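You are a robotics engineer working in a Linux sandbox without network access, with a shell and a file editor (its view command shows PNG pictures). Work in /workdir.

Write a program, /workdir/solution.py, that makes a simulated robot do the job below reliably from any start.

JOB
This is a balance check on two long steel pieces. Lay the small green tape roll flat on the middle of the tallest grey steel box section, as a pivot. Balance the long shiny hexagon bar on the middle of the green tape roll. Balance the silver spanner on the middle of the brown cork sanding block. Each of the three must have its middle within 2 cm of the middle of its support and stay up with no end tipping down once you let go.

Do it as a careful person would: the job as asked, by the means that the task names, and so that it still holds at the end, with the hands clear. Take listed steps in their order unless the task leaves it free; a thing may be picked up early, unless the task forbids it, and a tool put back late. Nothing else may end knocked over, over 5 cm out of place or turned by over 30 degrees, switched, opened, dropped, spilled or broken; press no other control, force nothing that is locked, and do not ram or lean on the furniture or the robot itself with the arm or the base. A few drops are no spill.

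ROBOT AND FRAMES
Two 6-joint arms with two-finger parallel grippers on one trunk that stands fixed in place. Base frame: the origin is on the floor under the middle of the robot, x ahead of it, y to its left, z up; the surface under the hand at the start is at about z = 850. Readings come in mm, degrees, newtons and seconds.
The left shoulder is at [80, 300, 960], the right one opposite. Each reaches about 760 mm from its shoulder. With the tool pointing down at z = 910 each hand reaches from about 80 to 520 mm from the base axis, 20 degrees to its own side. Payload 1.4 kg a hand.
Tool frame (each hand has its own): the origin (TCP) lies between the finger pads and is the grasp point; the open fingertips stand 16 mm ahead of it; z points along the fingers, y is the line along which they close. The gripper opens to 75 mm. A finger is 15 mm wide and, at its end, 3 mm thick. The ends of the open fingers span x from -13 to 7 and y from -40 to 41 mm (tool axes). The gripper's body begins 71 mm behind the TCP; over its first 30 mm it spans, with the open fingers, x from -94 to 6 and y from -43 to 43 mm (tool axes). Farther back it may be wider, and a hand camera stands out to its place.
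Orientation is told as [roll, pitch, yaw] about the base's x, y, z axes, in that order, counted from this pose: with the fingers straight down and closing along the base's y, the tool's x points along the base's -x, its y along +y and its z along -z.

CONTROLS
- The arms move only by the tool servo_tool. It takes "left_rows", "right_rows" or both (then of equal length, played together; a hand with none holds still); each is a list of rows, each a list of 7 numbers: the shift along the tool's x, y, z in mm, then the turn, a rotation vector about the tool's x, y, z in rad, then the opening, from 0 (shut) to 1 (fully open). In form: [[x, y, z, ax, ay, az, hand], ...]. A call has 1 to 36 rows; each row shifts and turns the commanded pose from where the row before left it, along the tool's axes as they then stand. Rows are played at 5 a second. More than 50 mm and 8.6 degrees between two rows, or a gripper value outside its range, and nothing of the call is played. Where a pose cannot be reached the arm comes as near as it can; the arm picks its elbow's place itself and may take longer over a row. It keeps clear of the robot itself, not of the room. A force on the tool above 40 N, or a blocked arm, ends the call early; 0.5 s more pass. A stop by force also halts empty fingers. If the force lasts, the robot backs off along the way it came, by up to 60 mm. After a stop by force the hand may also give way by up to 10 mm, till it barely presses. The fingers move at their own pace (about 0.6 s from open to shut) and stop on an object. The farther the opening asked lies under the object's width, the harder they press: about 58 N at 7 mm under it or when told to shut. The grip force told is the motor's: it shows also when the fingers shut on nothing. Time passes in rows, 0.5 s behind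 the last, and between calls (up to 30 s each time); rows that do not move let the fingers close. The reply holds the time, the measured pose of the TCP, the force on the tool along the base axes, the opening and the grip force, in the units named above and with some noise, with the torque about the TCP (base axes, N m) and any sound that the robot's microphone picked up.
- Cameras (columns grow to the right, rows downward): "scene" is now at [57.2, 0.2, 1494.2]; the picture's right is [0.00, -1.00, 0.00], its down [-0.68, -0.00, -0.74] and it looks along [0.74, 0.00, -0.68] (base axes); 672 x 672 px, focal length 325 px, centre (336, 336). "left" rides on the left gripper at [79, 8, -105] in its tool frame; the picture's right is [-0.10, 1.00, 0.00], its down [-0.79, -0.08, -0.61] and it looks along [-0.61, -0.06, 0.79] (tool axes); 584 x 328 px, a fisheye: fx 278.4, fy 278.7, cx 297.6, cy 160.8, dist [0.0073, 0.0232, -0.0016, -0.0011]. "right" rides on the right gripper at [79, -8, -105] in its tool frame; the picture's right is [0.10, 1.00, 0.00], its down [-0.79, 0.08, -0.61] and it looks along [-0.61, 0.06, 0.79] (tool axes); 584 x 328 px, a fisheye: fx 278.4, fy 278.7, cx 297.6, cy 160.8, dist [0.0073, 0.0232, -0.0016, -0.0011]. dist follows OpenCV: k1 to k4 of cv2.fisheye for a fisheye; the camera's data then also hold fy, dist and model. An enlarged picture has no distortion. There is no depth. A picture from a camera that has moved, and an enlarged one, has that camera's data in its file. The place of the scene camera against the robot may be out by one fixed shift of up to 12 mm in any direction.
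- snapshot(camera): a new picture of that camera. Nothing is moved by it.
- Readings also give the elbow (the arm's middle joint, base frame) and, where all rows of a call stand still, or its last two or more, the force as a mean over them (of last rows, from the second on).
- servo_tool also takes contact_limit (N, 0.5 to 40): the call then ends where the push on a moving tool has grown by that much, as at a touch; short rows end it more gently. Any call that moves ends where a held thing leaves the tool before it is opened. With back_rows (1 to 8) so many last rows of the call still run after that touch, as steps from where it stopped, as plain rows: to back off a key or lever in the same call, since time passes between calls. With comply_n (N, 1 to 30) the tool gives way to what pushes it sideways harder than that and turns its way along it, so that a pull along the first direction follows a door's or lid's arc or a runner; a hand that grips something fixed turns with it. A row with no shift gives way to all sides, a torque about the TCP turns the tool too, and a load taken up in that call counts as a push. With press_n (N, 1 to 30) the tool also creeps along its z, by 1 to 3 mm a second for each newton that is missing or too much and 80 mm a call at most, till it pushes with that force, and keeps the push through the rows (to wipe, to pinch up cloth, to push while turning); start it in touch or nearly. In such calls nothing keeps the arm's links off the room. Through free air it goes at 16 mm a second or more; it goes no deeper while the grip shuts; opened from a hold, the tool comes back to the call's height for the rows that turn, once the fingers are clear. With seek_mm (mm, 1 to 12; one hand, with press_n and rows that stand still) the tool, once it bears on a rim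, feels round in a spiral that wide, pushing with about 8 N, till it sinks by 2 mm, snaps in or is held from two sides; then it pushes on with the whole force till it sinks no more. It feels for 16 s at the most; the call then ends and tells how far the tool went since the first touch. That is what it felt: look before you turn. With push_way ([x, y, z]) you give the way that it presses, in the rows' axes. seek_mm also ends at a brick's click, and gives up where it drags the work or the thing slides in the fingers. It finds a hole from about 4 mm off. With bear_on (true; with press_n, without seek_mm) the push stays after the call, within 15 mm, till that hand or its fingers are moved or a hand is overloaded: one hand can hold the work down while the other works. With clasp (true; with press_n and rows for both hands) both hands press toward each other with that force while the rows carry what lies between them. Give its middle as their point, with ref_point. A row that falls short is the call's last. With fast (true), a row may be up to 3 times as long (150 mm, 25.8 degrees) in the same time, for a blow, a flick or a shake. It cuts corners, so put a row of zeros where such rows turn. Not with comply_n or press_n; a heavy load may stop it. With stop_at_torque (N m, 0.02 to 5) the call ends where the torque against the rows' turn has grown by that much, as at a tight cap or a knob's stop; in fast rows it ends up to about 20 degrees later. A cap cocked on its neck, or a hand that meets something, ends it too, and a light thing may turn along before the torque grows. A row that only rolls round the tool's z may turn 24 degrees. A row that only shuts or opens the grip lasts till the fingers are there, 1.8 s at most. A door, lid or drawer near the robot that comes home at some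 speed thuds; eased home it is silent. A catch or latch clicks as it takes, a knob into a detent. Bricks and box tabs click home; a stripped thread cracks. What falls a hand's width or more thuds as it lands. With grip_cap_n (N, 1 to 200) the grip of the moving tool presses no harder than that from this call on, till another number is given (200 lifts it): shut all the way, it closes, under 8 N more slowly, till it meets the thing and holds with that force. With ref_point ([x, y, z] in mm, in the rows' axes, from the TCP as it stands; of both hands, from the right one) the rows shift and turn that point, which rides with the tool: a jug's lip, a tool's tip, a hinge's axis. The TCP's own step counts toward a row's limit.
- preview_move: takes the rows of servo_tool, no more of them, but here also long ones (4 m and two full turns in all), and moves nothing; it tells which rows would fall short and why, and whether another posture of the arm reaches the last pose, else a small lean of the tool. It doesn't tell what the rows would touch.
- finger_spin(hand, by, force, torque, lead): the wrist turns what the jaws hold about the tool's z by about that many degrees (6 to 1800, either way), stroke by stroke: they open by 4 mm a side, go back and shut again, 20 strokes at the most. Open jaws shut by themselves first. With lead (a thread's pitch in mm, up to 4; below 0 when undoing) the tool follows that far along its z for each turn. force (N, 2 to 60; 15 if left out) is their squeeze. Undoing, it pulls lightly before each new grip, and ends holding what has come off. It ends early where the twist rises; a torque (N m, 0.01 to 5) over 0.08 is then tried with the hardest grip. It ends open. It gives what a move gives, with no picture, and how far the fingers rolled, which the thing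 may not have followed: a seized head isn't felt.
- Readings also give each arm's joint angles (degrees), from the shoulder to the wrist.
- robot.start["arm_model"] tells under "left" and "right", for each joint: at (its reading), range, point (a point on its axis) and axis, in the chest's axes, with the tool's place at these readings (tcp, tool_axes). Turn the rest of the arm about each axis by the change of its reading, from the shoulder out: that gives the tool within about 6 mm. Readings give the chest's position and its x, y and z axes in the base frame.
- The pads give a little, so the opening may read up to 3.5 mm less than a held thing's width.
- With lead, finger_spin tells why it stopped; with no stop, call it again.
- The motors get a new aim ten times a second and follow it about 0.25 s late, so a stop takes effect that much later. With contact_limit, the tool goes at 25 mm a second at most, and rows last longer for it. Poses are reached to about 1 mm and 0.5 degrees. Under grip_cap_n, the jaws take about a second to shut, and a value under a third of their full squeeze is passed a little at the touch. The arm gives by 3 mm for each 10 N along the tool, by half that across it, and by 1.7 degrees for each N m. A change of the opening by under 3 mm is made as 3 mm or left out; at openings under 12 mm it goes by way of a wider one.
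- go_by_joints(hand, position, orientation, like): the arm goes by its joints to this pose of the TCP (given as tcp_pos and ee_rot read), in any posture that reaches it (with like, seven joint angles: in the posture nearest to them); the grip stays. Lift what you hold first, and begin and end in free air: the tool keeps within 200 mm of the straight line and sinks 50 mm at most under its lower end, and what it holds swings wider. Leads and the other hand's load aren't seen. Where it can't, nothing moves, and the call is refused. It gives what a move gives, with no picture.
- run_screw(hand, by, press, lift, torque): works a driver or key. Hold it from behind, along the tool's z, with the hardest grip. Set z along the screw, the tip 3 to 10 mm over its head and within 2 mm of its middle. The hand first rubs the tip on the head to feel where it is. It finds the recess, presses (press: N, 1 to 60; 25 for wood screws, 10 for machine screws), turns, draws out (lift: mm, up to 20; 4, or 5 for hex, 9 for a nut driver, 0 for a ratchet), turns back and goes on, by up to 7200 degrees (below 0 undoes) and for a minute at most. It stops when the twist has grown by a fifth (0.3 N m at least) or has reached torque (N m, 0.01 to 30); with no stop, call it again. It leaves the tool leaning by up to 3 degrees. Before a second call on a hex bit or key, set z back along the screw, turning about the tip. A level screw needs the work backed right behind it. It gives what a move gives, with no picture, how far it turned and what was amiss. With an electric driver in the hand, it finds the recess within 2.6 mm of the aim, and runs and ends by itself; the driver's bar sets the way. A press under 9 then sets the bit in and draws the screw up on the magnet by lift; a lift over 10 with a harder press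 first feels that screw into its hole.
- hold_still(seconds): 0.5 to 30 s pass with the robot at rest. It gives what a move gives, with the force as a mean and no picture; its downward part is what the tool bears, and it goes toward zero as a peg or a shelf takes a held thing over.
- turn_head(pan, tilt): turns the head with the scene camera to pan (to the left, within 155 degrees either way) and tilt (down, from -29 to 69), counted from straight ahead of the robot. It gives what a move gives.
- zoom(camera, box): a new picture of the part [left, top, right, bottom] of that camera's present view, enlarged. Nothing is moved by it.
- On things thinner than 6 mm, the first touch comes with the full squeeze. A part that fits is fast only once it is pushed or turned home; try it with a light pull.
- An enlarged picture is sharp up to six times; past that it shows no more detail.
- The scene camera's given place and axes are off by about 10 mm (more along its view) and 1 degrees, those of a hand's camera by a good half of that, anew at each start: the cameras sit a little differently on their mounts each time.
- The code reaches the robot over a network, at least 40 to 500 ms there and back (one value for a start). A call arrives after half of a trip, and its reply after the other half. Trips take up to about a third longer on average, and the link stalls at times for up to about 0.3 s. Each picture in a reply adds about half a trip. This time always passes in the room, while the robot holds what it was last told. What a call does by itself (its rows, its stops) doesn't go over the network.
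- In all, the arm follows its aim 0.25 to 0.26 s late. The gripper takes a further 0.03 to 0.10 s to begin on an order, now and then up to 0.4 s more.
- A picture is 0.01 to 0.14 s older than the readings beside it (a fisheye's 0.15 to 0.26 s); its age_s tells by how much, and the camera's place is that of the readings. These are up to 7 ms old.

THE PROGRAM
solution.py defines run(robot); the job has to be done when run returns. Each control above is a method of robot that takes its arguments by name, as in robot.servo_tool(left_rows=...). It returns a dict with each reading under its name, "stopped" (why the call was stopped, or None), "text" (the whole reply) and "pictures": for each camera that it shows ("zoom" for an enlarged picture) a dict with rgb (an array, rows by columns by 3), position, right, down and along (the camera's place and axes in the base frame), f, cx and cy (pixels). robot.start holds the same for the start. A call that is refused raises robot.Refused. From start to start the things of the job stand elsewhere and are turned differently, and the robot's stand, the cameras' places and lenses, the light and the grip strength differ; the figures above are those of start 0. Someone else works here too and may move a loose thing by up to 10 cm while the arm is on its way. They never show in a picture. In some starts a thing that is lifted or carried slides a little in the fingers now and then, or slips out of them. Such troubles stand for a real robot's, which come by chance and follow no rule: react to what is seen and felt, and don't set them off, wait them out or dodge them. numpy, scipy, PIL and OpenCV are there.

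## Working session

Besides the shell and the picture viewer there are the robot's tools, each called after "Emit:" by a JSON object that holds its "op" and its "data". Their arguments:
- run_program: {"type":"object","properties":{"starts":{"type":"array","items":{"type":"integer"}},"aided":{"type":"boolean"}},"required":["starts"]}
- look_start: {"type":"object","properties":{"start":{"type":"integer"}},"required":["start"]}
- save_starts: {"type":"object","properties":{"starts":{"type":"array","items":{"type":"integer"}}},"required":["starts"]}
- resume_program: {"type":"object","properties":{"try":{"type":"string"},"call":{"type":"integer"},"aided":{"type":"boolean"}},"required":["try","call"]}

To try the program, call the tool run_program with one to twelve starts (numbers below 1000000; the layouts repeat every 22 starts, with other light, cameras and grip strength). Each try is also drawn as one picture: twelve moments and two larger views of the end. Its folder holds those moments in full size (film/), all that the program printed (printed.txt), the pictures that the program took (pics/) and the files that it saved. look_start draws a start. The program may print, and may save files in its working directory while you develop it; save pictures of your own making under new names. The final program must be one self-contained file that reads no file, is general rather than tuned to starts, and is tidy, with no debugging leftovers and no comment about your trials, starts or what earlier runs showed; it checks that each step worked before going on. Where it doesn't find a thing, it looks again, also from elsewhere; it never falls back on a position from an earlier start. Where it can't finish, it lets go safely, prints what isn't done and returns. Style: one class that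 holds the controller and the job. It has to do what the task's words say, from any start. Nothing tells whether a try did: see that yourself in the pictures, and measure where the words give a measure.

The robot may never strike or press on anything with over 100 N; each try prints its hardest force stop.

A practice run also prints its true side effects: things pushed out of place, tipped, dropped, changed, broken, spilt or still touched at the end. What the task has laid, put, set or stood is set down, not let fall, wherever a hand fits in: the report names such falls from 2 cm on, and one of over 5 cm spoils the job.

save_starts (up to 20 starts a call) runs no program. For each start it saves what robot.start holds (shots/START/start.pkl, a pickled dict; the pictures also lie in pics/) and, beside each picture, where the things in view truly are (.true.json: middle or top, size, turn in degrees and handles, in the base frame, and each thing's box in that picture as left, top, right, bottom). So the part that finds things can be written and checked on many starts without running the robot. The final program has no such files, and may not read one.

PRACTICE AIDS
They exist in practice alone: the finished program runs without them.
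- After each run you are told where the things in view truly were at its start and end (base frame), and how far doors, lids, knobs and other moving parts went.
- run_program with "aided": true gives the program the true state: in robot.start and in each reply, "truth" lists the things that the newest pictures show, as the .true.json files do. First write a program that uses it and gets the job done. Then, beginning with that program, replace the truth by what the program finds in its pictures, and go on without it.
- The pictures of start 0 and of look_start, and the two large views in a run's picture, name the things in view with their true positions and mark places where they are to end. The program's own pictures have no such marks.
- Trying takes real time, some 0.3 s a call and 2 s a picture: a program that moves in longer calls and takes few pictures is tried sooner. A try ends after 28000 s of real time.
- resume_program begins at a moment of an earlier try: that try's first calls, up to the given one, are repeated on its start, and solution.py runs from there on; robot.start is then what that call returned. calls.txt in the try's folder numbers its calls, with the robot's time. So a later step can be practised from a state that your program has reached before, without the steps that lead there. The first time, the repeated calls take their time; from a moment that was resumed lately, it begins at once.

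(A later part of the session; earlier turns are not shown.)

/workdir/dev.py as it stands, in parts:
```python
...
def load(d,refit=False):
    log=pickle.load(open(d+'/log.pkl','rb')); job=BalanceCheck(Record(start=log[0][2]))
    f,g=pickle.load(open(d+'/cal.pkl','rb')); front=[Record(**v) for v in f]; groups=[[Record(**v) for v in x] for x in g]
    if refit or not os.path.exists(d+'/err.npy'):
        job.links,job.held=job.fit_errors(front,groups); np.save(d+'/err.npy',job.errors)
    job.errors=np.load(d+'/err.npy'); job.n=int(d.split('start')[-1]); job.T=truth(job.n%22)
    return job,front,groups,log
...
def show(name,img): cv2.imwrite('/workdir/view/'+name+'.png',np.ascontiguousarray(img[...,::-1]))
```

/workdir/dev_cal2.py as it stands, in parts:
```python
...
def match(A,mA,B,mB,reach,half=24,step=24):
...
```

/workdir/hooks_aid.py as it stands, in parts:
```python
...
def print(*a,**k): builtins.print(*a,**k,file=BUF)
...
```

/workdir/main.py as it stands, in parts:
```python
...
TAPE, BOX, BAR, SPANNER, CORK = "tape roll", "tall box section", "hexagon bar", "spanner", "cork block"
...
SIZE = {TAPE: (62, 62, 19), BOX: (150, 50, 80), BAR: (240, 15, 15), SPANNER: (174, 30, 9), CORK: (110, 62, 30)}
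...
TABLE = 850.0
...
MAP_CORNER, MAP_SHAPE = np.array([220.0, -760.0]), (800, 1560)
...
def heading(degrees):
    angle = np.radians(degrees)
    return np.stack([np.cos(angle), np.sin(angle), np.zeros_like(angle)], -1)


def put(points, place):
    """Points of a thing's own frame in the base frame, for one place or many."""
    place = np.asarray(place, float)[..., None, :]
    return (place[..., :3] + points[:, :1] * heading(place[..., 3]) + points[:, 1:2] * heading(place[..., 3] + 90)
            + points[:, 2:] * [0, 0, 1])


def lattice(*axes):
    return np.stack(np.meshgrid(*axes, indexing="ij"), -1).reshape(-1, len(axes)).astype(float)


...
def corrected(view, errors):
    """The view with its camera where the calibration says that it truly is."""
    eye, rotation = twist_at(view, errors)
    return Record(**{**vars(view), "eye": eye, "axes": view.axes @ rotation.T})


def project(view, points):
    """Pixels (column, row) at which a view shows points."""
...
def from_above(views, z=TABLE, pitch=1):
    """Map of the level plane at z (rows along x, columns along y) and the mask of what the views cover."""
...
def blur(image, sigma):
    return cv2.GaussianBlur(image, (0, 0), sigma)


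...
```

View /workdir/start0/pics/000_scene.png

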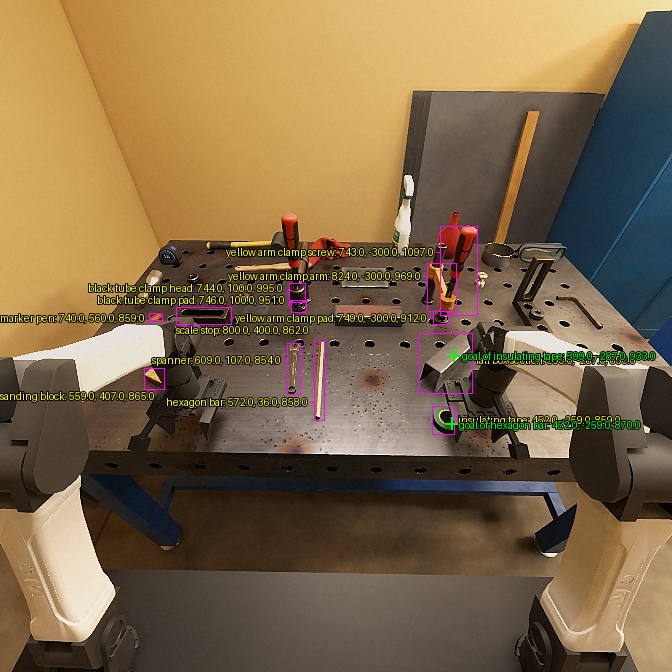

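```bash
cd /workdir && cat >> dev.py <<'EOF'
RUNS=sorted(glob.glob('/workdir/runs/009_*')+glob.glob('/workdir/runs/010_*'))
def shots(d):
    err=np.load(d+'/err.npy'); S=pickle.load(open(d+'/shots.pkl','rb'))
    for s in S: s['views']=[corrected(Record(**v),err) for v in s['views']]
    return S
EOF
python -c "
from dev import *
ims=[]
for d in RUNS[:6]:
    S=shots(d); s=S[0]
    p,m=from_above(s['views']); ims.append(p[20:620,130:1500][::-1,::-1])
    print(d,[ (x['kind'][0],x['name'] and x['name'][:4]) for x in S])
show('a',cv2.resize(np.vstack([np.hstack(ims[i:i+2]) for i in (0,2,4)]),None,fx=0.7,fy=0.7,interpolation=cv2.INTER_AREA))
print([v.rgb.shape for v in s['views']],[v.focal for v in s['views']])
"
```

```text
/workdir/runs/009_start112 [('s', None), ('h', 'tape'), ('h', 'tape'), ('h', 'tall'), ('h', 'tall'), ('s', None), ('h', 'hexa'), ('h', 'hexa'), ('h', 'tape'), ('h', 'tape'), ('s', None), ('h', 'span'), ('h', 'span'), ('h', 'cork'), ('h', 'cork'), ('s', None)]
/workdir/runs/009_start113 [('s', None), ('h', 'tape'), ('h', 'tape'), ('h', 'tall'), ('h', 'tall'), ('s', None), ('s', None), ('s', None), ('s', None), ('s', None), ('h', 'span'), ('h', 'span'), ('h', 'cork'), ('h', 'cork'), ('s', None)]
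/workdir/runs/009_start114 [('s', None), ('h', 'tape'), ('h', 'tape'), ('h', 'tall'), ('h', 'tall'), ('s', None), ('h', 'hexa'), ('h', 'hexa'), ('h', 'tape'), ('h', 'tape'), ('s', None), ('h', 'span'), ('h', 'span'), ('h', 'cork'), ('h', 'cork'), ('s', None)]
/workdir/runs/010_start115 [('s', None), ('h', 'tape'), ('h', 'tape'), ('h', 'tall'), ('h', 'tall'), ('s', None), ('h', 'hexa'), ('h', 'hexa'), ('h', 'tape'), ('h', 'tape'), ('s', None), ('h', 'span'), ('h', 'span'), ('s', None), ('h', 'span'), ('h', 'span'), ('s', None), ('h', 'span'), ('h', 'span'), ('s', None), ('h', 'span'), ('h', 'span'), ('h', 'cork'), ('h', 'cork'), ('s', None)]
/workdir/runs/010_start116 [('s', None), ('h', 'tape'), ('h', 'tape'), ('h', 'tall'), ('h', 'tall'), ('s', None), ('h', 'hexa'), ('h', 'hexa'), ('h', 'tape'), ('h', 'tape'), ('s', None), ('s', None), ('s', None), ('s', None), ('h', 'span'), ('h', 'span'), ('h', 'cork'), ('h', 'cork'), ('s', None)]
/workdir/runs/010_start117 [('s', None), ('h', 'tape'), ('h', 'tape'), ('s', None), ('h', 'tape'), ('h', 'tape'), ('h', 'tall'), ('h', 'tall'), ('s', None), ('h', 'hexa'), ('h', 'hexa'), ('h', 'tape'), ('h', 'tape'), ('s', None), ('h', 'span'), ('h', 'span'), ('h', 'cork'), ('h', 'cork'), ('s', None)]
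[(672, 672, 3), (672, 672, 3), (672, 672, 3)] [array([835.1, 835.1]), array([838.3, 838.3]), array([835.1, 835.1])]
```

View /workdir/view/a.png

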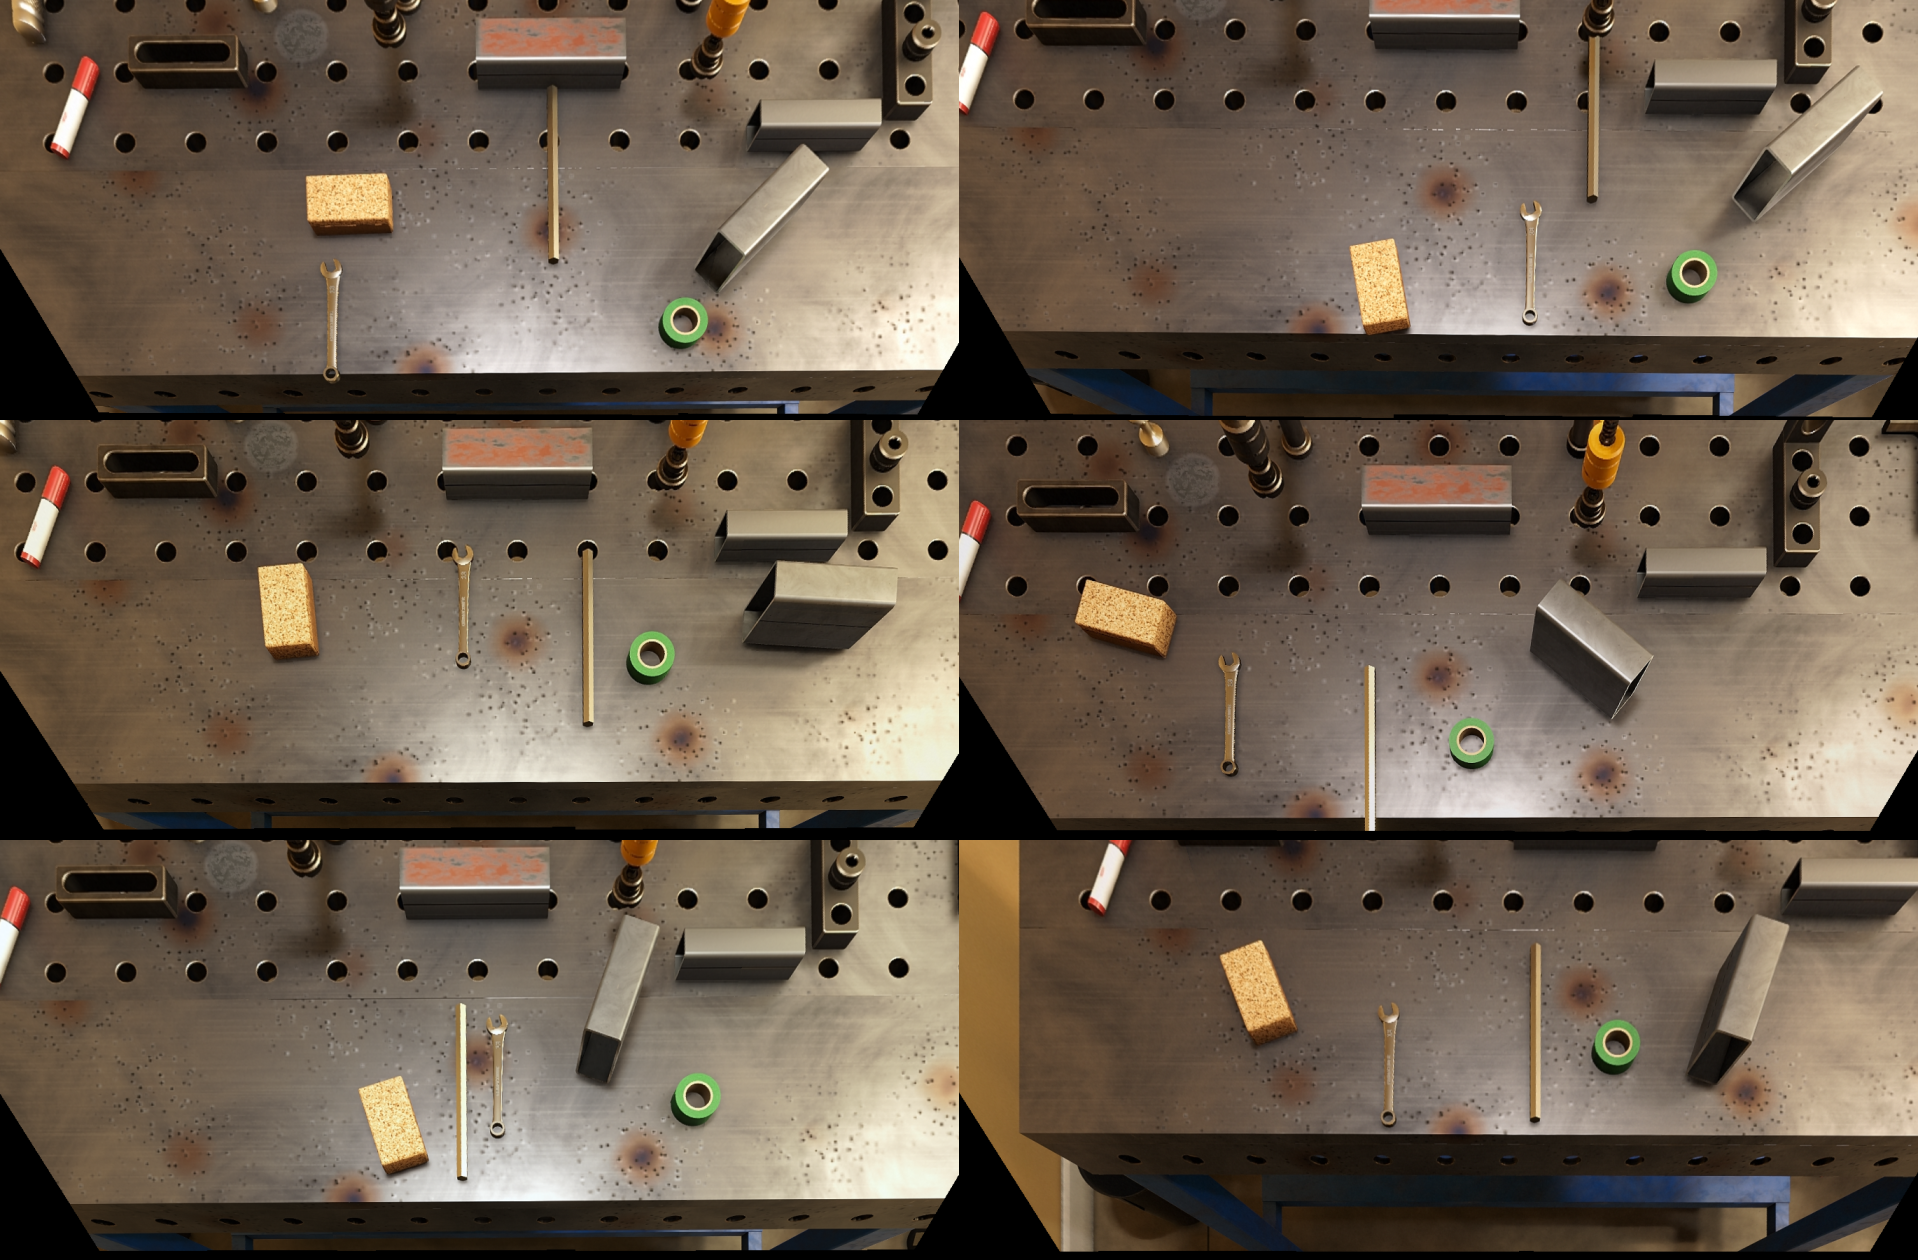

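```bash
cd /workdir && python -c "
from dev import *
S=shots(RUNS[2]); H=[s for s in S if s['kind']=='hand']
ims=[s['views'][0].rgb[::-1,::-1] for s in H]
show('a',np.vstack([np.hstack(ims[i:i+3]) for i in (0,3,6,9)]))
ims=[]
for d in RUNS[2:8]:
    s=shots(d)[-1]; p,m=from_above(s['views']); ims.append(p[20:720,130:1500][::-1,::-1])
show('b',cv2.resize(np.vstack([np.hstack(ims[i:i+2]) for i in (0,2,4)]),None,fx=0.65,fy=0.65,interpolation=cv2.INTER_AREA))
"
```

```text
(no output)
```

View /workdir/view/a.png

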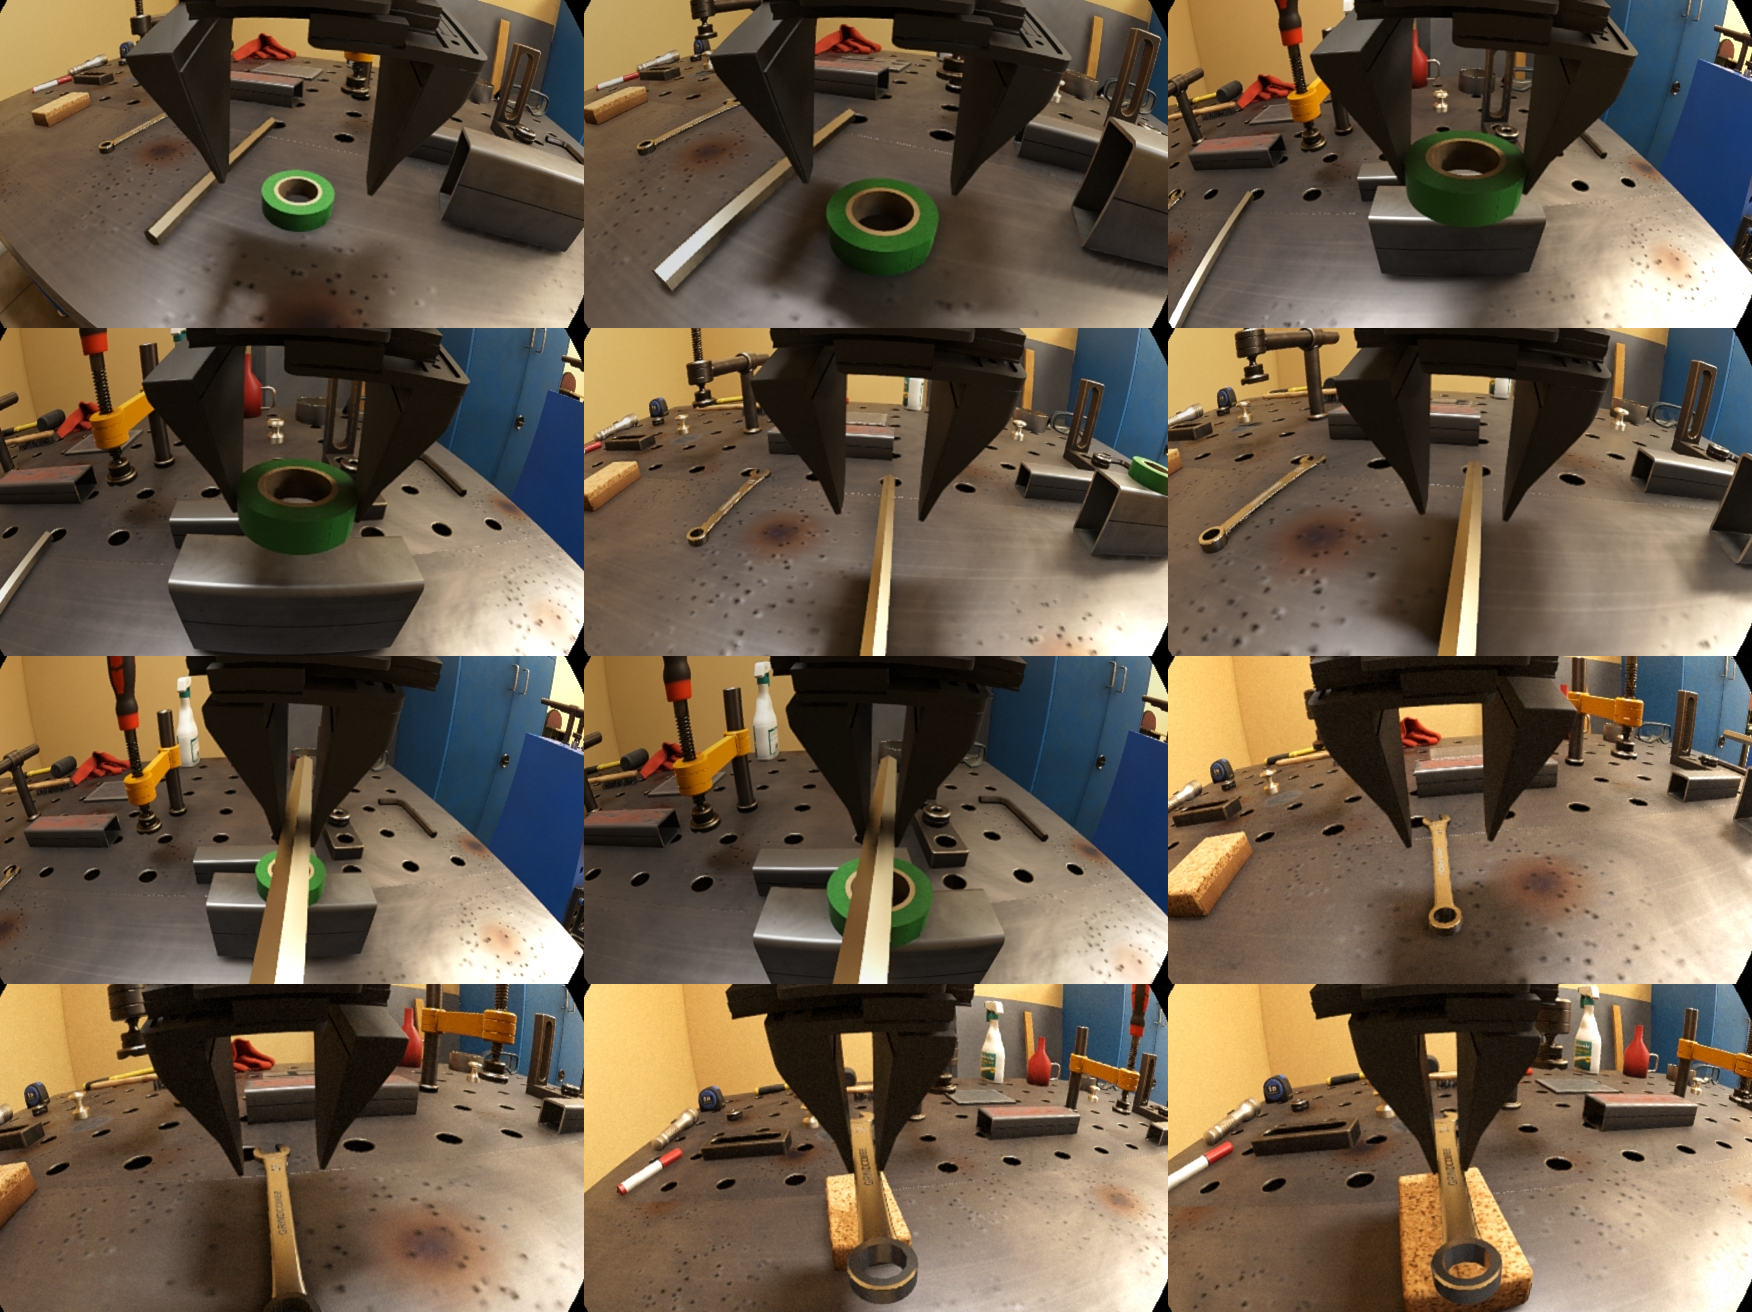

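View /workdir/view/b.png

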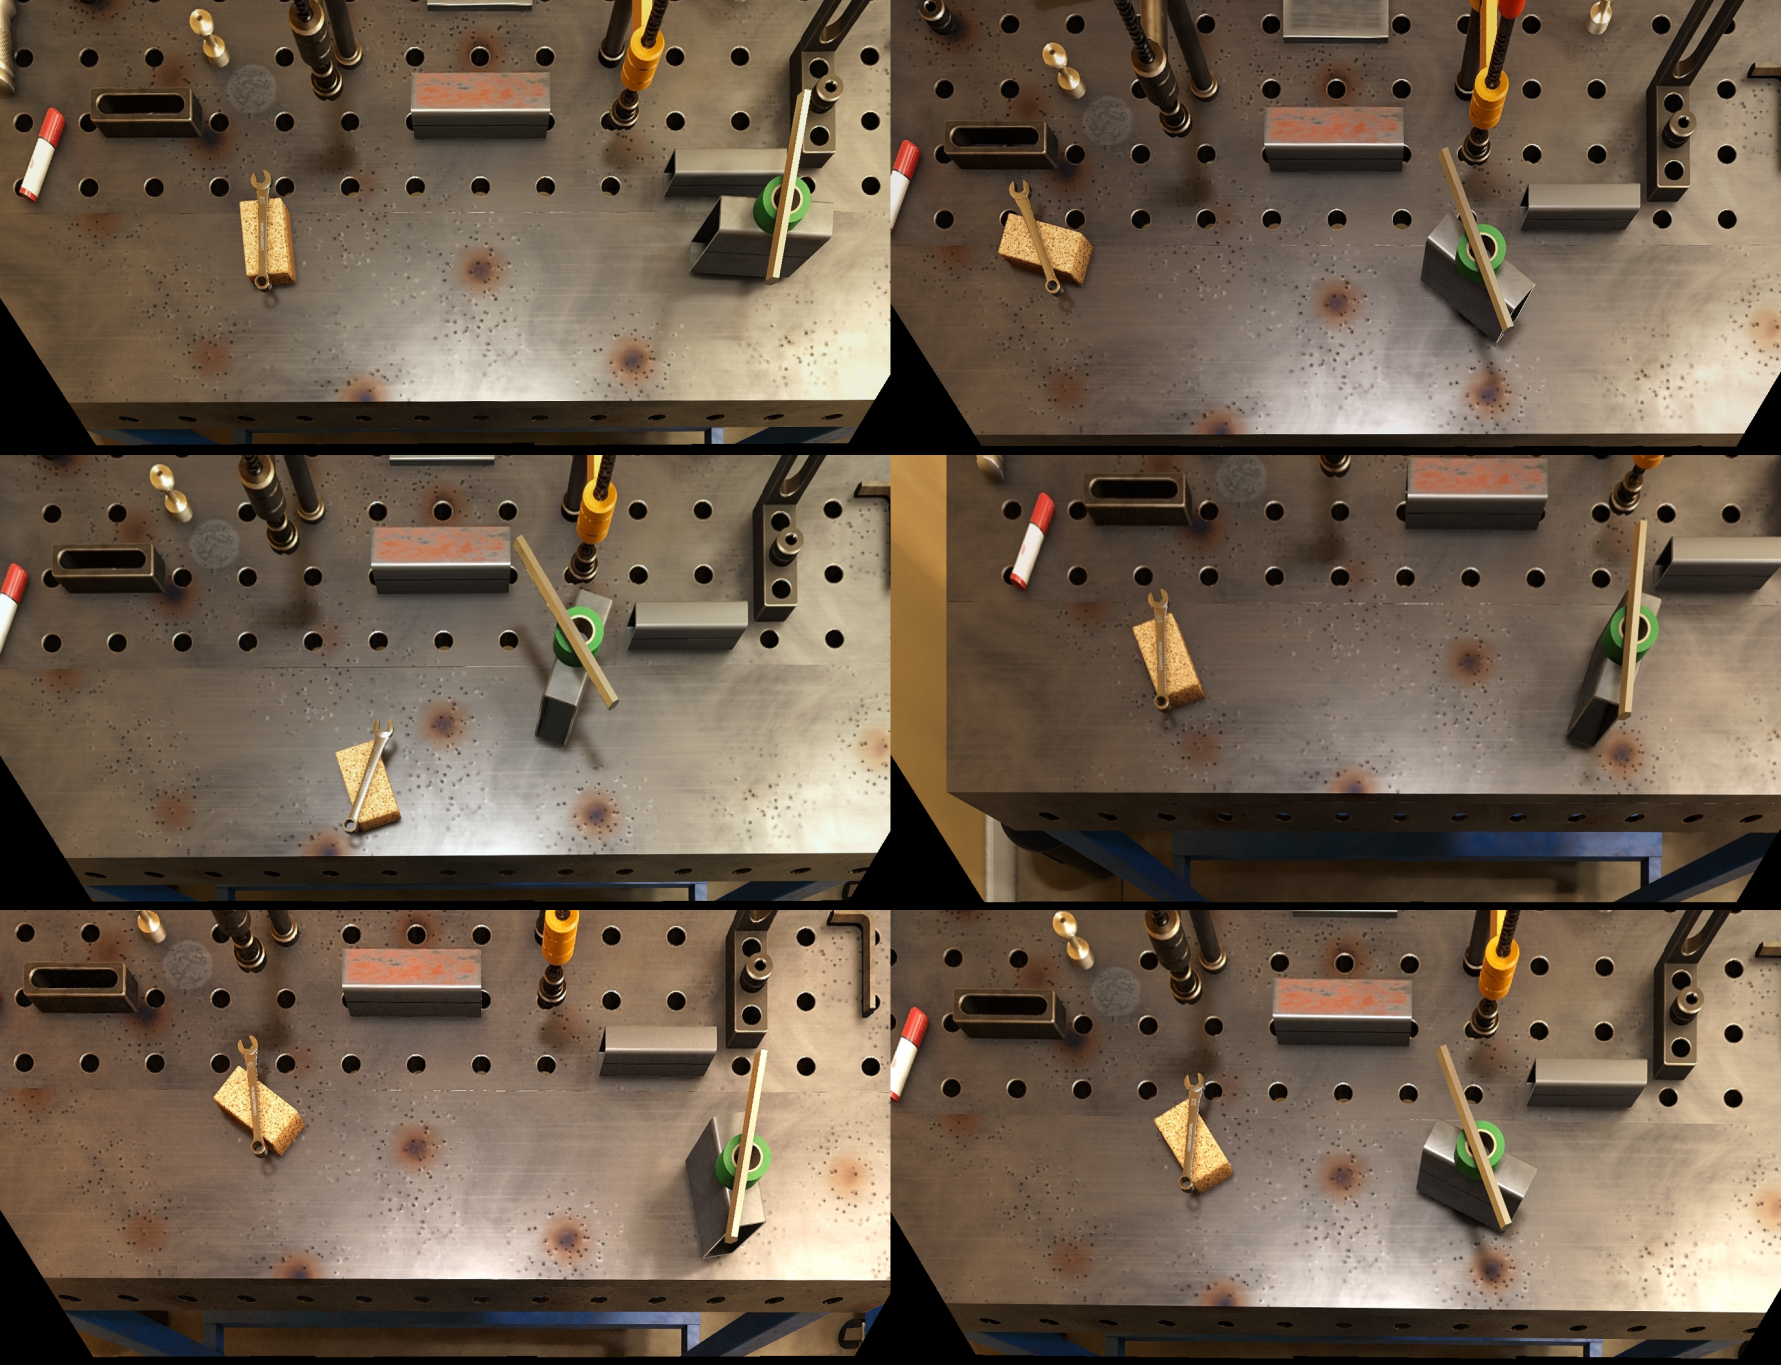

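```bash
cd /workdir && python -c "
from dev import *
def own(views,place,dz,L,W,k):
    pts=put(lattice(np.arange(-W,W,1/k),np.arange(-L,L,1/k),[dz])[:,[1,0,2]],place)
    out=None
    for v in views:
        px=project(v,pts).reshape(2*W*k,2*L*k,2).astype(np.float32); m=cv2.remap(v.open,px,None,cv2.INTER_LINEAR)
        if m.min()>.99: out=cv2.remap(v.rgb,px,None,cv2.INTER_CUBIC)
    return out
rows=[]
for d in RUNS[:9]:
    s=shots(d)[0]; a=own(s['views'],s['true'][SPANNER],1,100,22,4); b=own(s['views'],s['true'][BAR],0,130,22,4)
    if a is None or b is None: continue
    for im,L in ((a,100),(b,130)):
        for x in range(0,im.shape[1],40): cv2.line(im,(x,0),(x,8),(0,255,255) if x!=L*4 else (255,0,0))
        im[88,::8]=(0,255,0)
    rows.append(np.hstack([a,b]))
show('a',np.vstack(rows[:7]))
"
```

```text
(no output)
```

View /workdir/view/a.png

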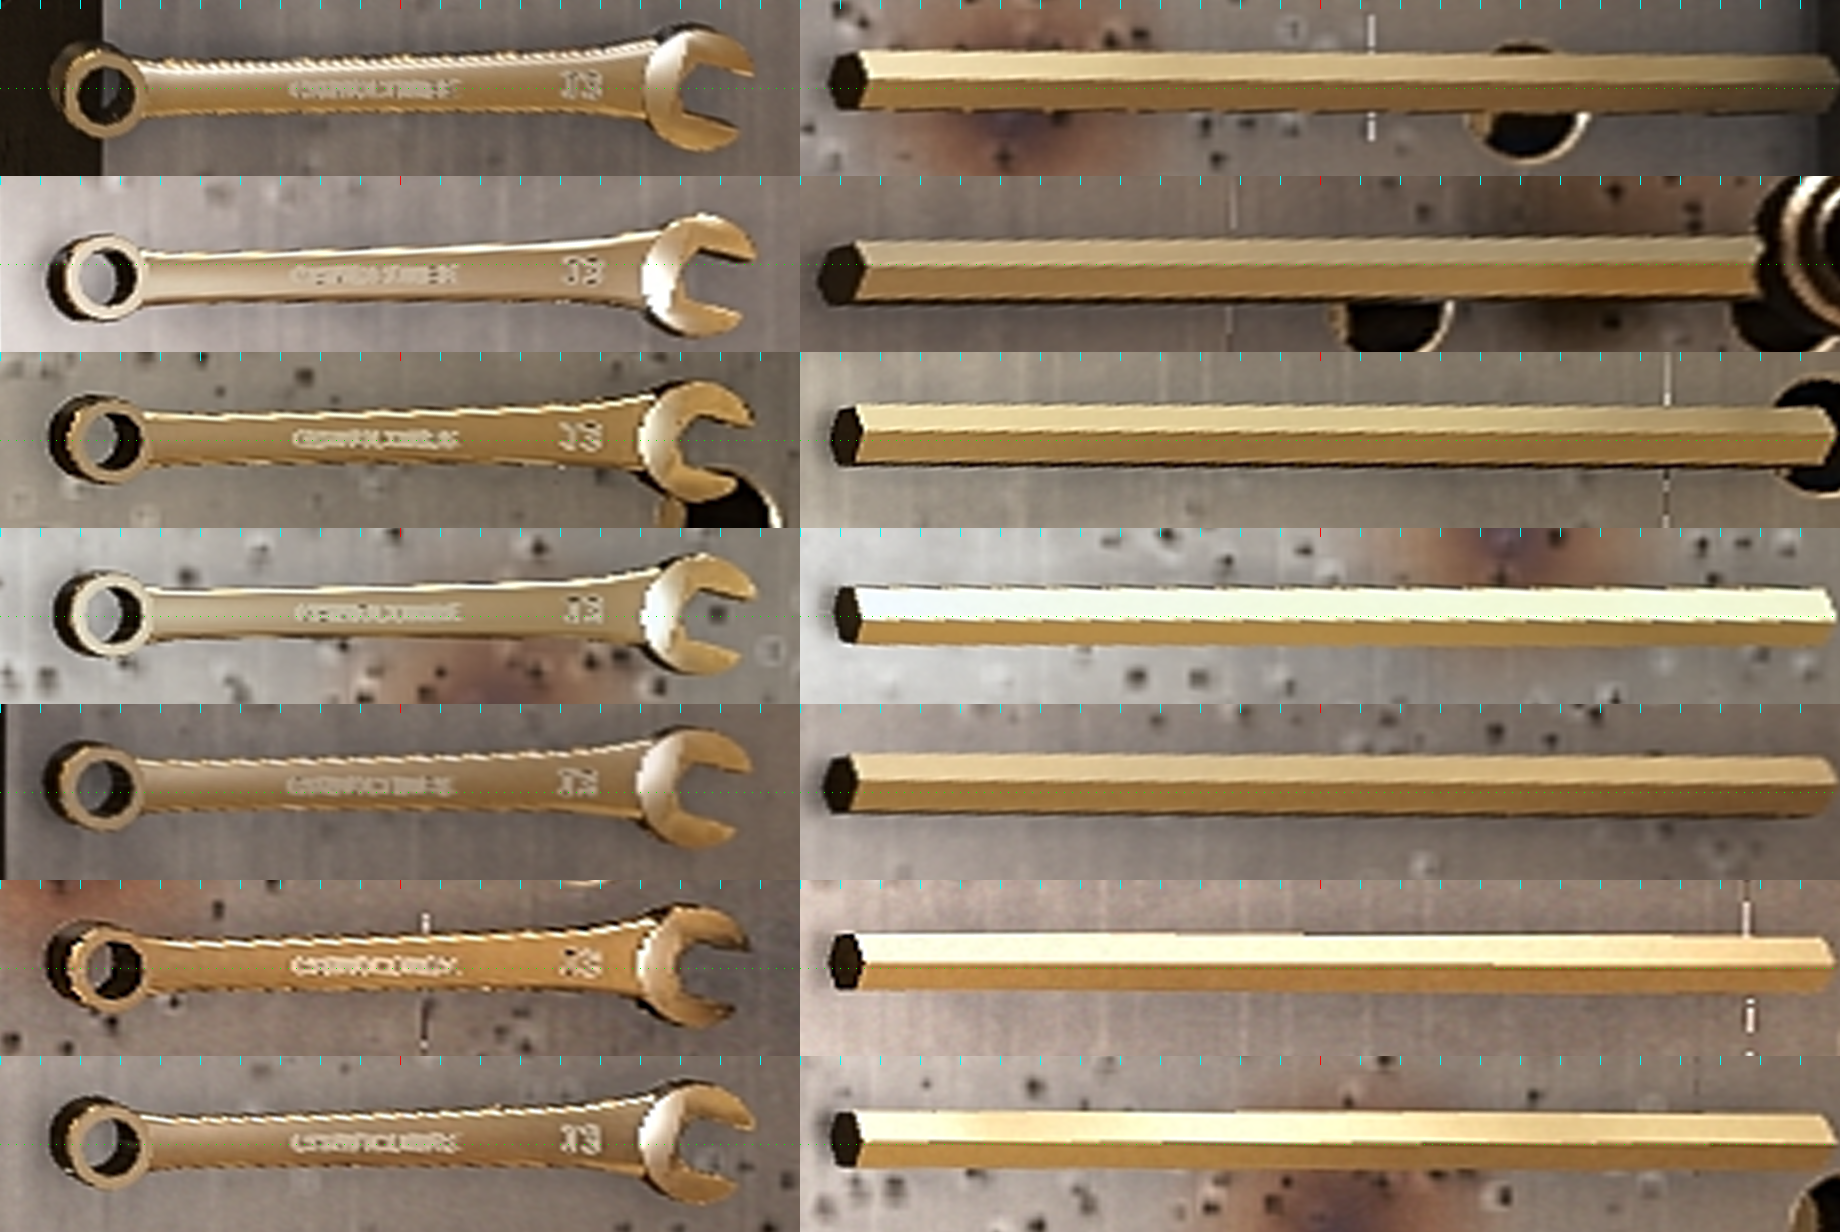

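```bash
cd /workdir && cat > see.py <<'EOF'
from main import *
# ---------------------------------------------------------------- finding things

def edge(points, weight, faces=((0, 0, 1), (0, 0, 1)), bulge=0):
    """Samples of an edge: point, tangent, the normals of its two faces, silhouette offset and weight."""
    tangents = np.gradient(points, axis=0)
    tangents /= np.linalg.norm(tangents, axis=1, keepdims=True)
    columns = [points, tangents, *faces, [bulge], [weight / len(points)]]
    return np.hstack([np.broadcast_to(column, (len(points), np.shape(column)[-1])) for column in columns])


def block_edges(size):
    half, edges = np.array(size) / 2, []
    for along, a, b in product(range(3), (-1, 1), (-1, 1)):
        way, first, second = np.roll(np.eye(3), -along, 0) * [[1], [a], [b]]
        points = half * (first + second + np.linspace(-0.85, 0.85, int(size[along] / 9) + 3)[:, None] * way)
        edges.append(edge(points, np.sqrt(size[along]), (first, second)))
    return edges


def tape_edges():
    out, up = heading(np.arange(0, 360, 10)), np.array([0, 0, 1])
    rings = [edge(radius * out + 9.5 * up, weight) for radius, weight in ((31, 2), (20, 1), (16.5, 1))]
    return rings + [edge(31 * out - 9.5 * up, 2, (out, -up))]


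def bar_edges():
    out, edges = np.roll(heading(np.arange(0, 360, 30)), 1, axis=1), []
    for sign in (-1, 1):
        edges.append(edge(np.linspace([-116, 0, 0], [116, 0, 0], 30), 3, bulge=7.4 * sign))
        edges.append(edge(7.4 * out + [120 * sign, 0, 0], 1.5, (out, (sign, 0, 0))))
    return edges


def spanner_edges():
    x, out = np.linspace(-58, 58, 16), heading(np.arange(0, 360, 24))
    edges = [edge(radius * out + [-75, 0, 4], 1) for radius in (6.3, 10.5)]
    for side in ([1, 1, 1], [1, -1, 1]):
        edges.append(edge(np.c_[x, np.interp(x, (-58, 0, 35, 58), (5.5, 6.2, 7.2, 9.3)), np.ones_like(x)] * side, 2))
        edges.append(edge((15 * heading(np.arange(55, 131, 15)) + [75, 0, 1]) * side, 1))
    return edges


EDGES = {name: np.concatenate(edges) for name, edges in (
    (TAPE, tape_edges()), (BOX, block_edges(SIZE[BOX])), (BAR, bar_edges()),
    (SPANNER, spanner_edges()), (CORK, block_edges(SIZE[CORK])))}
YAWS = {TAPE: [0], BOX: np.arange(-90, 90, 4), BAR: np.arange(-90, 90, 2), SPANNER: np.arange(-180, 180, 3),
        CORK: np.arange(-90, 90, 5)}


def edge_field(rgb):
    """Each pixel's gradient with its angle doubled; the length tends to 1 on a clear, straight edge."""
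    mix = np.array([[0.33, 1, -0.5], [0.33, 0, 1], [0.33, -1, -0.5]], np.float32)
    rows, columns = np.gradient(blur(np.log(rgb.astype(np.float32) + 20) @ mix, 0.8), axis=(0, 1))
    parts = [columns ** 2 - rows ** 2, 2 * columns * rows, columns ** 2 + rows ** 2]
    tensor = blur(np.stack([part.sum(-1) for part in parts], -1), 0.8)
    return tensor[..., :2] / (tensor[..., 2:] + 0.03 ** 2)


def sample(image, pixels):
    flat = pixels.reshape(len(pixels), -1, 2).astype(np.float32)
    return cv2.remap(image, flat, None, cv2.INTER_LINEAR)


def agreement(name, places, views):
    """How well a thing's edges show in the views at each of these places, up to 1."""
    model, total, seen, facing = EDGES[name], 0, 0, 0
    points = put(model[:, :3], places)
    tangents, first, second = (put(model[:, k:k + 3], places * [0, 0, 0, 1]) for k in (3, 6, 9))
    for view in views:
        sight = view.eye - points
        aside = np.cross(tangents, sight)
        rim = points + aside * model[:, 12:13] / np.linalg.norm(aside, axis=-1, keepdims=True)
        pixels = project(view, rim)
        way = (project(view, rim + tangents) - pixels) @ [1, 1j]
        field = sample(view.edges, pixels) @ [1, -1j]
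        weight = model[:, 13] * (np.maximum((first * sight).sum(-1), (second * sight).sum(-1)) > 0)
        facing = weight.sum(-1)
        weight = weight * sample(view.open, pixels)
        total = total - (weight * (field * way / (way.conj() + 1e-9)).real).sum(-1)
        seen = seen + weight.sum(-1)
    return total / np.maximum(seen, 0.6 * facing)


def refine(name, place, views, steps):
    """The nearby place that agrees best with the views, and its agreement."""
    spin = 0 if name == TAPE else 100 / SIZE[name][0]
    offsets = np.unique(lattice((-1, 0, 1), (-1, 0, 1), [0], (-spin, 0, spin)), axis=0)
    for step in steps:
        places = place + step * offsets
        scores = agreement(name, places, views)
        place = places[scores.argmax()]
    return place, scores.max()


def candidates(name, views, z, count):
    """Places at this height where the upper outline of a thing best fits the views, seen from above."""
    model = EDGES[name]
    top = model[:, 2].max() if name in (TAPE, BOX, CORK) else 0
    model = model[(np.abs(model[:, 2] - top) < 4.5) & (np.abs(model[:, 5]) < 0.5)]
    field = cv2.resize(edge_field(from_above(views, z + top)[0]), None, fx=0.5, fy=0.5, interpolation=cv2.INTER_AREA)
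    margin = 70
    rows, columns = field.shape[:2]
    field = cv2.copyMakeBorder(field, *[margin] * 4, cv2.BORDER_CONSTANT)
    real, imaginary = cv2.split(field)
    best, best_yaw = np.full((rows, columns), -np.inf, np.float32), np.zeros((rows, columns))
    for yaw in YAWS[name]:
        cells = np.rint(put(model[:, :3] + np.outer(model[:, 12], [0, 1, 0]), [0, 0, 0, yaw]) / 2).astype(int) + margin
        tangents = put(model[:, 3:6], [0, 0, 0, yaw])
        ways = -model[:, 13] * (tangents[:, 1] + 1j * tangents[:, 0]) ** 2
        score = np.zeros((rows, columns), np.float32)
        for (i, j, _), way in zip(cells, ways):
            cv2.scaleAdd(real[i:i + rows, j:j + columns], way.real, score, score)
            cv2.scaleAdd(imaginary[i:i + rows, j:j + columns], way.imag, score, score)
        best_yaw[score > best] = yaw
        best = np.maximum(best, score)
    peaks = np.argwhere(best == cv2.dilate(best, np.ones((7, 7), np.uint8)))
    peaks = peaks[np.argsort(-best[tuple(peaks.T)])[:count]]
    return np.c_[MAP_CORNER + 2 * peaks + 0.5, np.full(len(peaks), z), best_yaw[tuple(peaks.T)]]
EOF
cat > dev_see.py <<'EOF'
from dev import *
from see import *
import sys
for d in RUNS:
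    s=shots(d)[0]; V=s['views']; line=d[-3:]
    for v in V: v.edges=edge_field(v.rgb)
    t0=time.time()
    for name in (BOX,CORK,TAPE,BAR,SPANNER):
        T=s['true'][name]; C=candidates(name,V,TABLE+SIZE[name][2]/2,15)
        R=[refine(name,c,V,(2,2,1,1)) for c in C]; dist=np.array([np.linalg.norm(r[0][:2]-T[:2]) for r in R]); sc=np.array([r[1] for r in R])
        ok=dist<8; k=np.argmax(np.where(ok,sc,-1))
        line+=f' | {name[:4]} #{np.argmax(ok) if ok.any() else -1} {sc[k]:.2f}/{sc[~ok].max():.2f} {np.round(R[k][0][:2]-T[:2]).astype(int)}'
    print(line,round(time.time()-t0,1))
EOF
python dev_see.py
```

```text
112 | tall #0 0.82/0.46 [ 3 -3] | cork #0 0.82/0.50 [ 2 -1] | tape #0 0.94/0.53 [ 2 -3] | hexa #-1 0.56/0.67 [-329 -194] | span #0 0.81/0.71 [0 0] 4.5
113 | tall #1 0.76/0.42 [0 2] | cork #0 0.81/0.56 [1 3] | tape #0 0.95/0.55 [1 2] | hexa #0 0.72/0.70 [0 2] | span #0 0.80/0.72 [-1  4] 4.4
114 | tall #0 0.81/0.47 [-1  0] | cork #0 0.78/0.50 [-1  0] | tape #0 0.94/0.51 [ 2 -1] | hexa #-1 0.45/0.45 [-257  320] | span #0 0.77/0.74 [0 0] 4.4
115 | tall #0 0.83/0.46 [-1  1] | cork #0 0.76/0.51 [0 0] | tape #0 0.90/0.52 [ 1 -2] | hexa #-1 0.46/0.46 [ -96 -574] | span #0 0.79/0.75 [-1  1] 4.5
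116 | tall #0 0.83/0.43 [ 2 -1] | cork #0 0.84/0.54 [ 1 -1] | tape #0 0.95/0.53 [ 2 -2] | hexa #11 0.85/0.69 [3 0] | span #0 0.73/0.76 [ 1 -1] 4.5
117 | tall #0 0.77/0.50 [ 2 -1] | cork #0 0.80/0.52 [-1 -2] | tape #0 0.95/0.55 [ 0 -2] | hexa #0 0.87/0.63 [ 1 -2] | span #0 0.79/0.76 [-2 -2] 4.6
118 | tall #0 0.76/0.37 [2 0] | cork #0 0.77/0.52 [ 0 -1] | tape #0 0.93/0.52 [ 1 -2] | hexa #1 0.88/0.73 [ 2 -1] | span #0 0.73/0.70 [1 0] 4.6
119 | tall #2 0.82/0.45 [-1  0] | cork #0 0.83/0.54 [0 0] | tape #0 0.94/0.53 [ 1 -2] | hexa #9 0.84/0.61 [ 1 -1] | span #0 0.76/0.73 [-1  0] 5.1
120 | tall #0 0.81/0.49 [-3  0] | cork #0 0.75/0.46 [-1 -2] | tape #0 0.94/0.56 [0 0] | hexa #0 0.76/0.67 [-1  0] | span #0 0.72/0.67 [-2  0] 4.6
121 | tall #0 0.73/0.46 [ 0 -2] | cork #0 0.77/0.51 [0 0] | tape #0 0.93/0.54 [ 2 -1] | hexa #-1 0.51/0.65 [-198 -502] | span #0 0.80/0.77 [1 0] 4.6
122 | tall #0 0.83/0.46 [1 0] | cork #0 0.79/0.52 [2 1] | tape #0 0.93/0.54 [ 3 -1] | hexa #-1 0.67/0.70 [-260 -235] | span #0 0.83/0.65 [1 2] 4.6
123 | tall #0 0.76/0.73 [-2  0] | cork #0 0.77/0.56 [0 1] | tape #0 0.93/0.54 [ 1 -1] | hexa #-1 0.40/0.43 [-207  257] | span #0 0.79/0.76 [0 1] 4.7
135 | tall #1 0.77/0.42 [ 1 -1] | cork #0 0.80/0.56 [0 3] | tape #0 0.95/0.55 [0 1] | hexa #0 0.74/0.65 [-1  1] | span #0 0.80/0.70 [-2  3] 4.4
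```

```bash
cd /workdir && python - <<'EOF'
s=open('see.py').read()
s=s.replace('''def bar_edges():
    out, edges = np.roll(heading(np.arange(0, 360, 30)), 1, axis=1), []
''','''def blanks(length):
    """Lines beside and beyond a slender thing, where an edge along it speaks against a match."""
    end = length / 2
    lines = [([25 - end, 15, 0], [end - 35, 15, 0], -1.0), ([end + 12, 7, 0], [end + 32, 7, 0], -0.6),
             ([-end - 12, 7, 0], [-end - 32, 7, 0], -0.6)]
    return [edge(np.linspace(a, b, int(abs(b[0] - a[0]) / 14) + 2) * [1, side, 1], weight)
            for a, b, weight in lines for side in (-1, 1)]


def bar_edges():
    out, edges = np.roll(heading(np.arange(0, 360, 30)), 1, axis=1), blanks(240)
''')
s=s.replace("edges = [edge(radius * out + [-75, 0, 4], 1) for radius in (6.3, 10.5)]","edges = blanks(174) + [edge(radius * out + [-75, 0, 4], 1.3) for radius in (6.3, 10.5)]")
s=s.replace('''        facing = weight.sum(-1)
''','''        facing = np.maximum(weight, 0).sum(-1)
''').replace("seen = seen + weight.sum(-1)","seen = seen + np.maximum(weight, 0).sum(-1)")
s=s.replace("        total = total - (weight * (field * way / (way.conj() + 1e-9)).real).sum(-1)","        along = -(field * way / (way.conj() + 1e-9)).real\n        total = total + (weight * np.where(weight > 0, along, np.maximum(along, 0))).sum(-1)")
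s=s.replace("model = model[(np.abs(model[:, 2] - top) < 4.5) & (np.abs(model[:, 5]) < 0.5)]","model = model[(np.abs(model[:, 2] - top) < 8) & (np.abs(model[:, 5]) < 0.6)]").replace("margin = 70","margin = 80")
open('see.py','w').write(s)
s=open('dev_see.py').read()
s=s.replace("{np.round(R[k][0][:2]-T[:2]).astype(int)}'","{np.round(R[k][0][:2]-T[:2]).astype(int)} F{np.round(R[np.argmax(np.where(ok,-1,sc))][0]-T)[[0,1,3]].astype(int)}'").replace("(BOX,CORK,TAPE,BAR,SPANNER)","(BOX,BAR,SPANNER)")
open('dev_see.py','w').write(s)
EOF
python dev_see.py
```

```text
112 | tall #0 0.82/0.46 [ 3 -3] F[ 319 -211 -167] | hexa #0 0.77/0.51 [ 2 -2] F[19 -1  0] | span #0 0.78/0.54 [-1  0] F[359 218  92] 4.6
113 | tall #1 0.76/0.42 [0 2] F[ 273  -13 -158] | hexa #0 0.68/0.51 [-1  1] F[ -64 -313  -48] | span #0 0.79/0.52 [-1  4] F[506 140 -86] 4.2
114 | tall #0 0.81/0.47 [-1  0] F[281 -89  63] | hexa #0 0.69/0.49 [ 7 -1] F[ 279 -382    0] | span #0 0.74/0.56 [0 0] F[184 447  92] 4.3
115 | tall #0 0.83/0.46 [-1  1] F[ 301 -290  -79] | hexa #0 0.82/0.60 [ 6 -1] F[ 565 -677  -31] | span #0 0.75/0.55 [-1  1] F[287 228  92] 5.1
116 | tall #0 0.83/0.43 [ 2 -1] F[ 323  513 -241] | hexa #0 0.83/0.67 [2 0] F[10  0  0] | span #0 0.71/0.53 [ 1 -1] F[255 551  93] 4.9
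117 | tall #0 0.77/0.50 [ 2 -1] F[-220  189 -252] | hexa #0 0.84/0.43 [ 1 -2] F[  2 202  -1] | span #0 0.78/0.57 [-2 -2] F[-246 -626  -68] 5.5
118 | tall #0 0.76/0.37 [2 0] F[ 169  105 -102] | hexa #0 0.85/0.52 [ 2 -1] F[-239 -188  -90] | span #0 0.69/0.53 [1 0] F[155 489  94] 4.5
119 | tall #2 0.82/0.45 [-1  0] F[ 328 -301   88] | hexa #0 0.80/0.57 [ 2 -2] F[16 -2  0] | span #0 0.73/0.56 [-3 -1] F[252 384  93] 4.4
120 | tall #0 0.81/0.49 [-3  0] F[-282  187   -7] | hexa #0 0.74/0.64 [-1  0] F[-241 -410  -63] | span #0 0.68/0.48 [-2  0] F[ 115 -602   92] 4.2
121 | tall #0 0.73/0.46 [ 0 -2] F[ 230 -302 -153] | hexa #0 0.81/0.59 [2 0] F[ 465 -690  -31] | span #0 0.76/0.54 [0 0] F[334 305  92] 4.3
122 | tall #0 0.83/0.46 [1 0] F[ 222 -386 -129] | hexa #1 0.81/0.56 [3 1] F[-254  184  -89] | span #0 0.80/0.52 [2 2] F[365 356  93] 4.5
123 | tall #0 0.76/0.73 [-2  0] F[357 -61 -94] | hexa #0 0.84/0.61 [2 1] F[15  1  0] | span #0 0.77/0.48 [0 1] F[264 447  94] 4.3
135 | tall #1 0.77/0.42 [ 1 -1] F[ -54   56 -176] | hexa #-1 0.66/0.66 [-13   1] F[-13   1  -1] | span #0 0.78/0.52 [-2  3] F[504 139 -86] 4.3
```

```bash
cd /workdir && cat >> dev.py <<'EOF'
def draw(v,name,place,col=(0,255,255),k=1,img=None,EDGES=None):
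    import see
    m=see.EDGES[name]; img=cv2.resize(v.rgb,None,fx=k,fy=k,interpolation=cv2.INTER_CUBIC) if img is None else img
    P=put(m[:,:3],place); t,a,b=(put(m[:,j:j+3],place*[0,0,0,1]) for j in (3,6,9)); s=v.eye-P
    aside=np.cross(t,s); P=P+aside*m[:,12:13]/np.linalg.norm(aside,axis=1,keepdims=True)
    vis=(np.maximum((a*s).sum(1),(b*s).sum(1))>0)
    for p,w in zip(project(v,P[vis]),m[vis,13]):
        if np.abs(p).max()<5000: cv2.circle(img,tuple(((p+.5)*k-.5).round().astype(int).tolist()),1,col if w>0 else (255,0,0),-1)
    return img
EOF
python -c "
from dev import *
from see import *
s=shots(RUNS[11])[0]; V=s['views']; T=s['true'][BOX]; print(T)
for v in V: v.edges=edge_field(v.rgb)
C=candidates(BOX,V,890,15); R=sorted([refine(BOX,c,V,(2,2,1,1)) for c in C],key=lambda r:-r[1])[:3]; print(R)
ims=[]
for v in (V[2],V[0]):
    im=None
    for r in R[:2]: im=draw(v,BOX,r[0],img=im)
    ims.append(im)
s=shots(RUNS[12])[0]; V=s['views']; ims.append(draw(V[2],BAR,s['true'][BAR]))
show('a',np.hstack(ims))
"
```

```text
[ 572.12868161 -319.85249455  890.           72.23130213]
[(array([ 570.5       , -319.5       ,  890.        ,   71.33333333]), np.float64(0.755871781589808)), (array([ 929.5       , -380.5       ,  890.        ,  -21.33333333]), np.float64(0.7318982963190453)), (array([ 925.5       , -389.5       ,  890.        ,  -22.66666667]), np.float64(0.6423676402090387))]
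```

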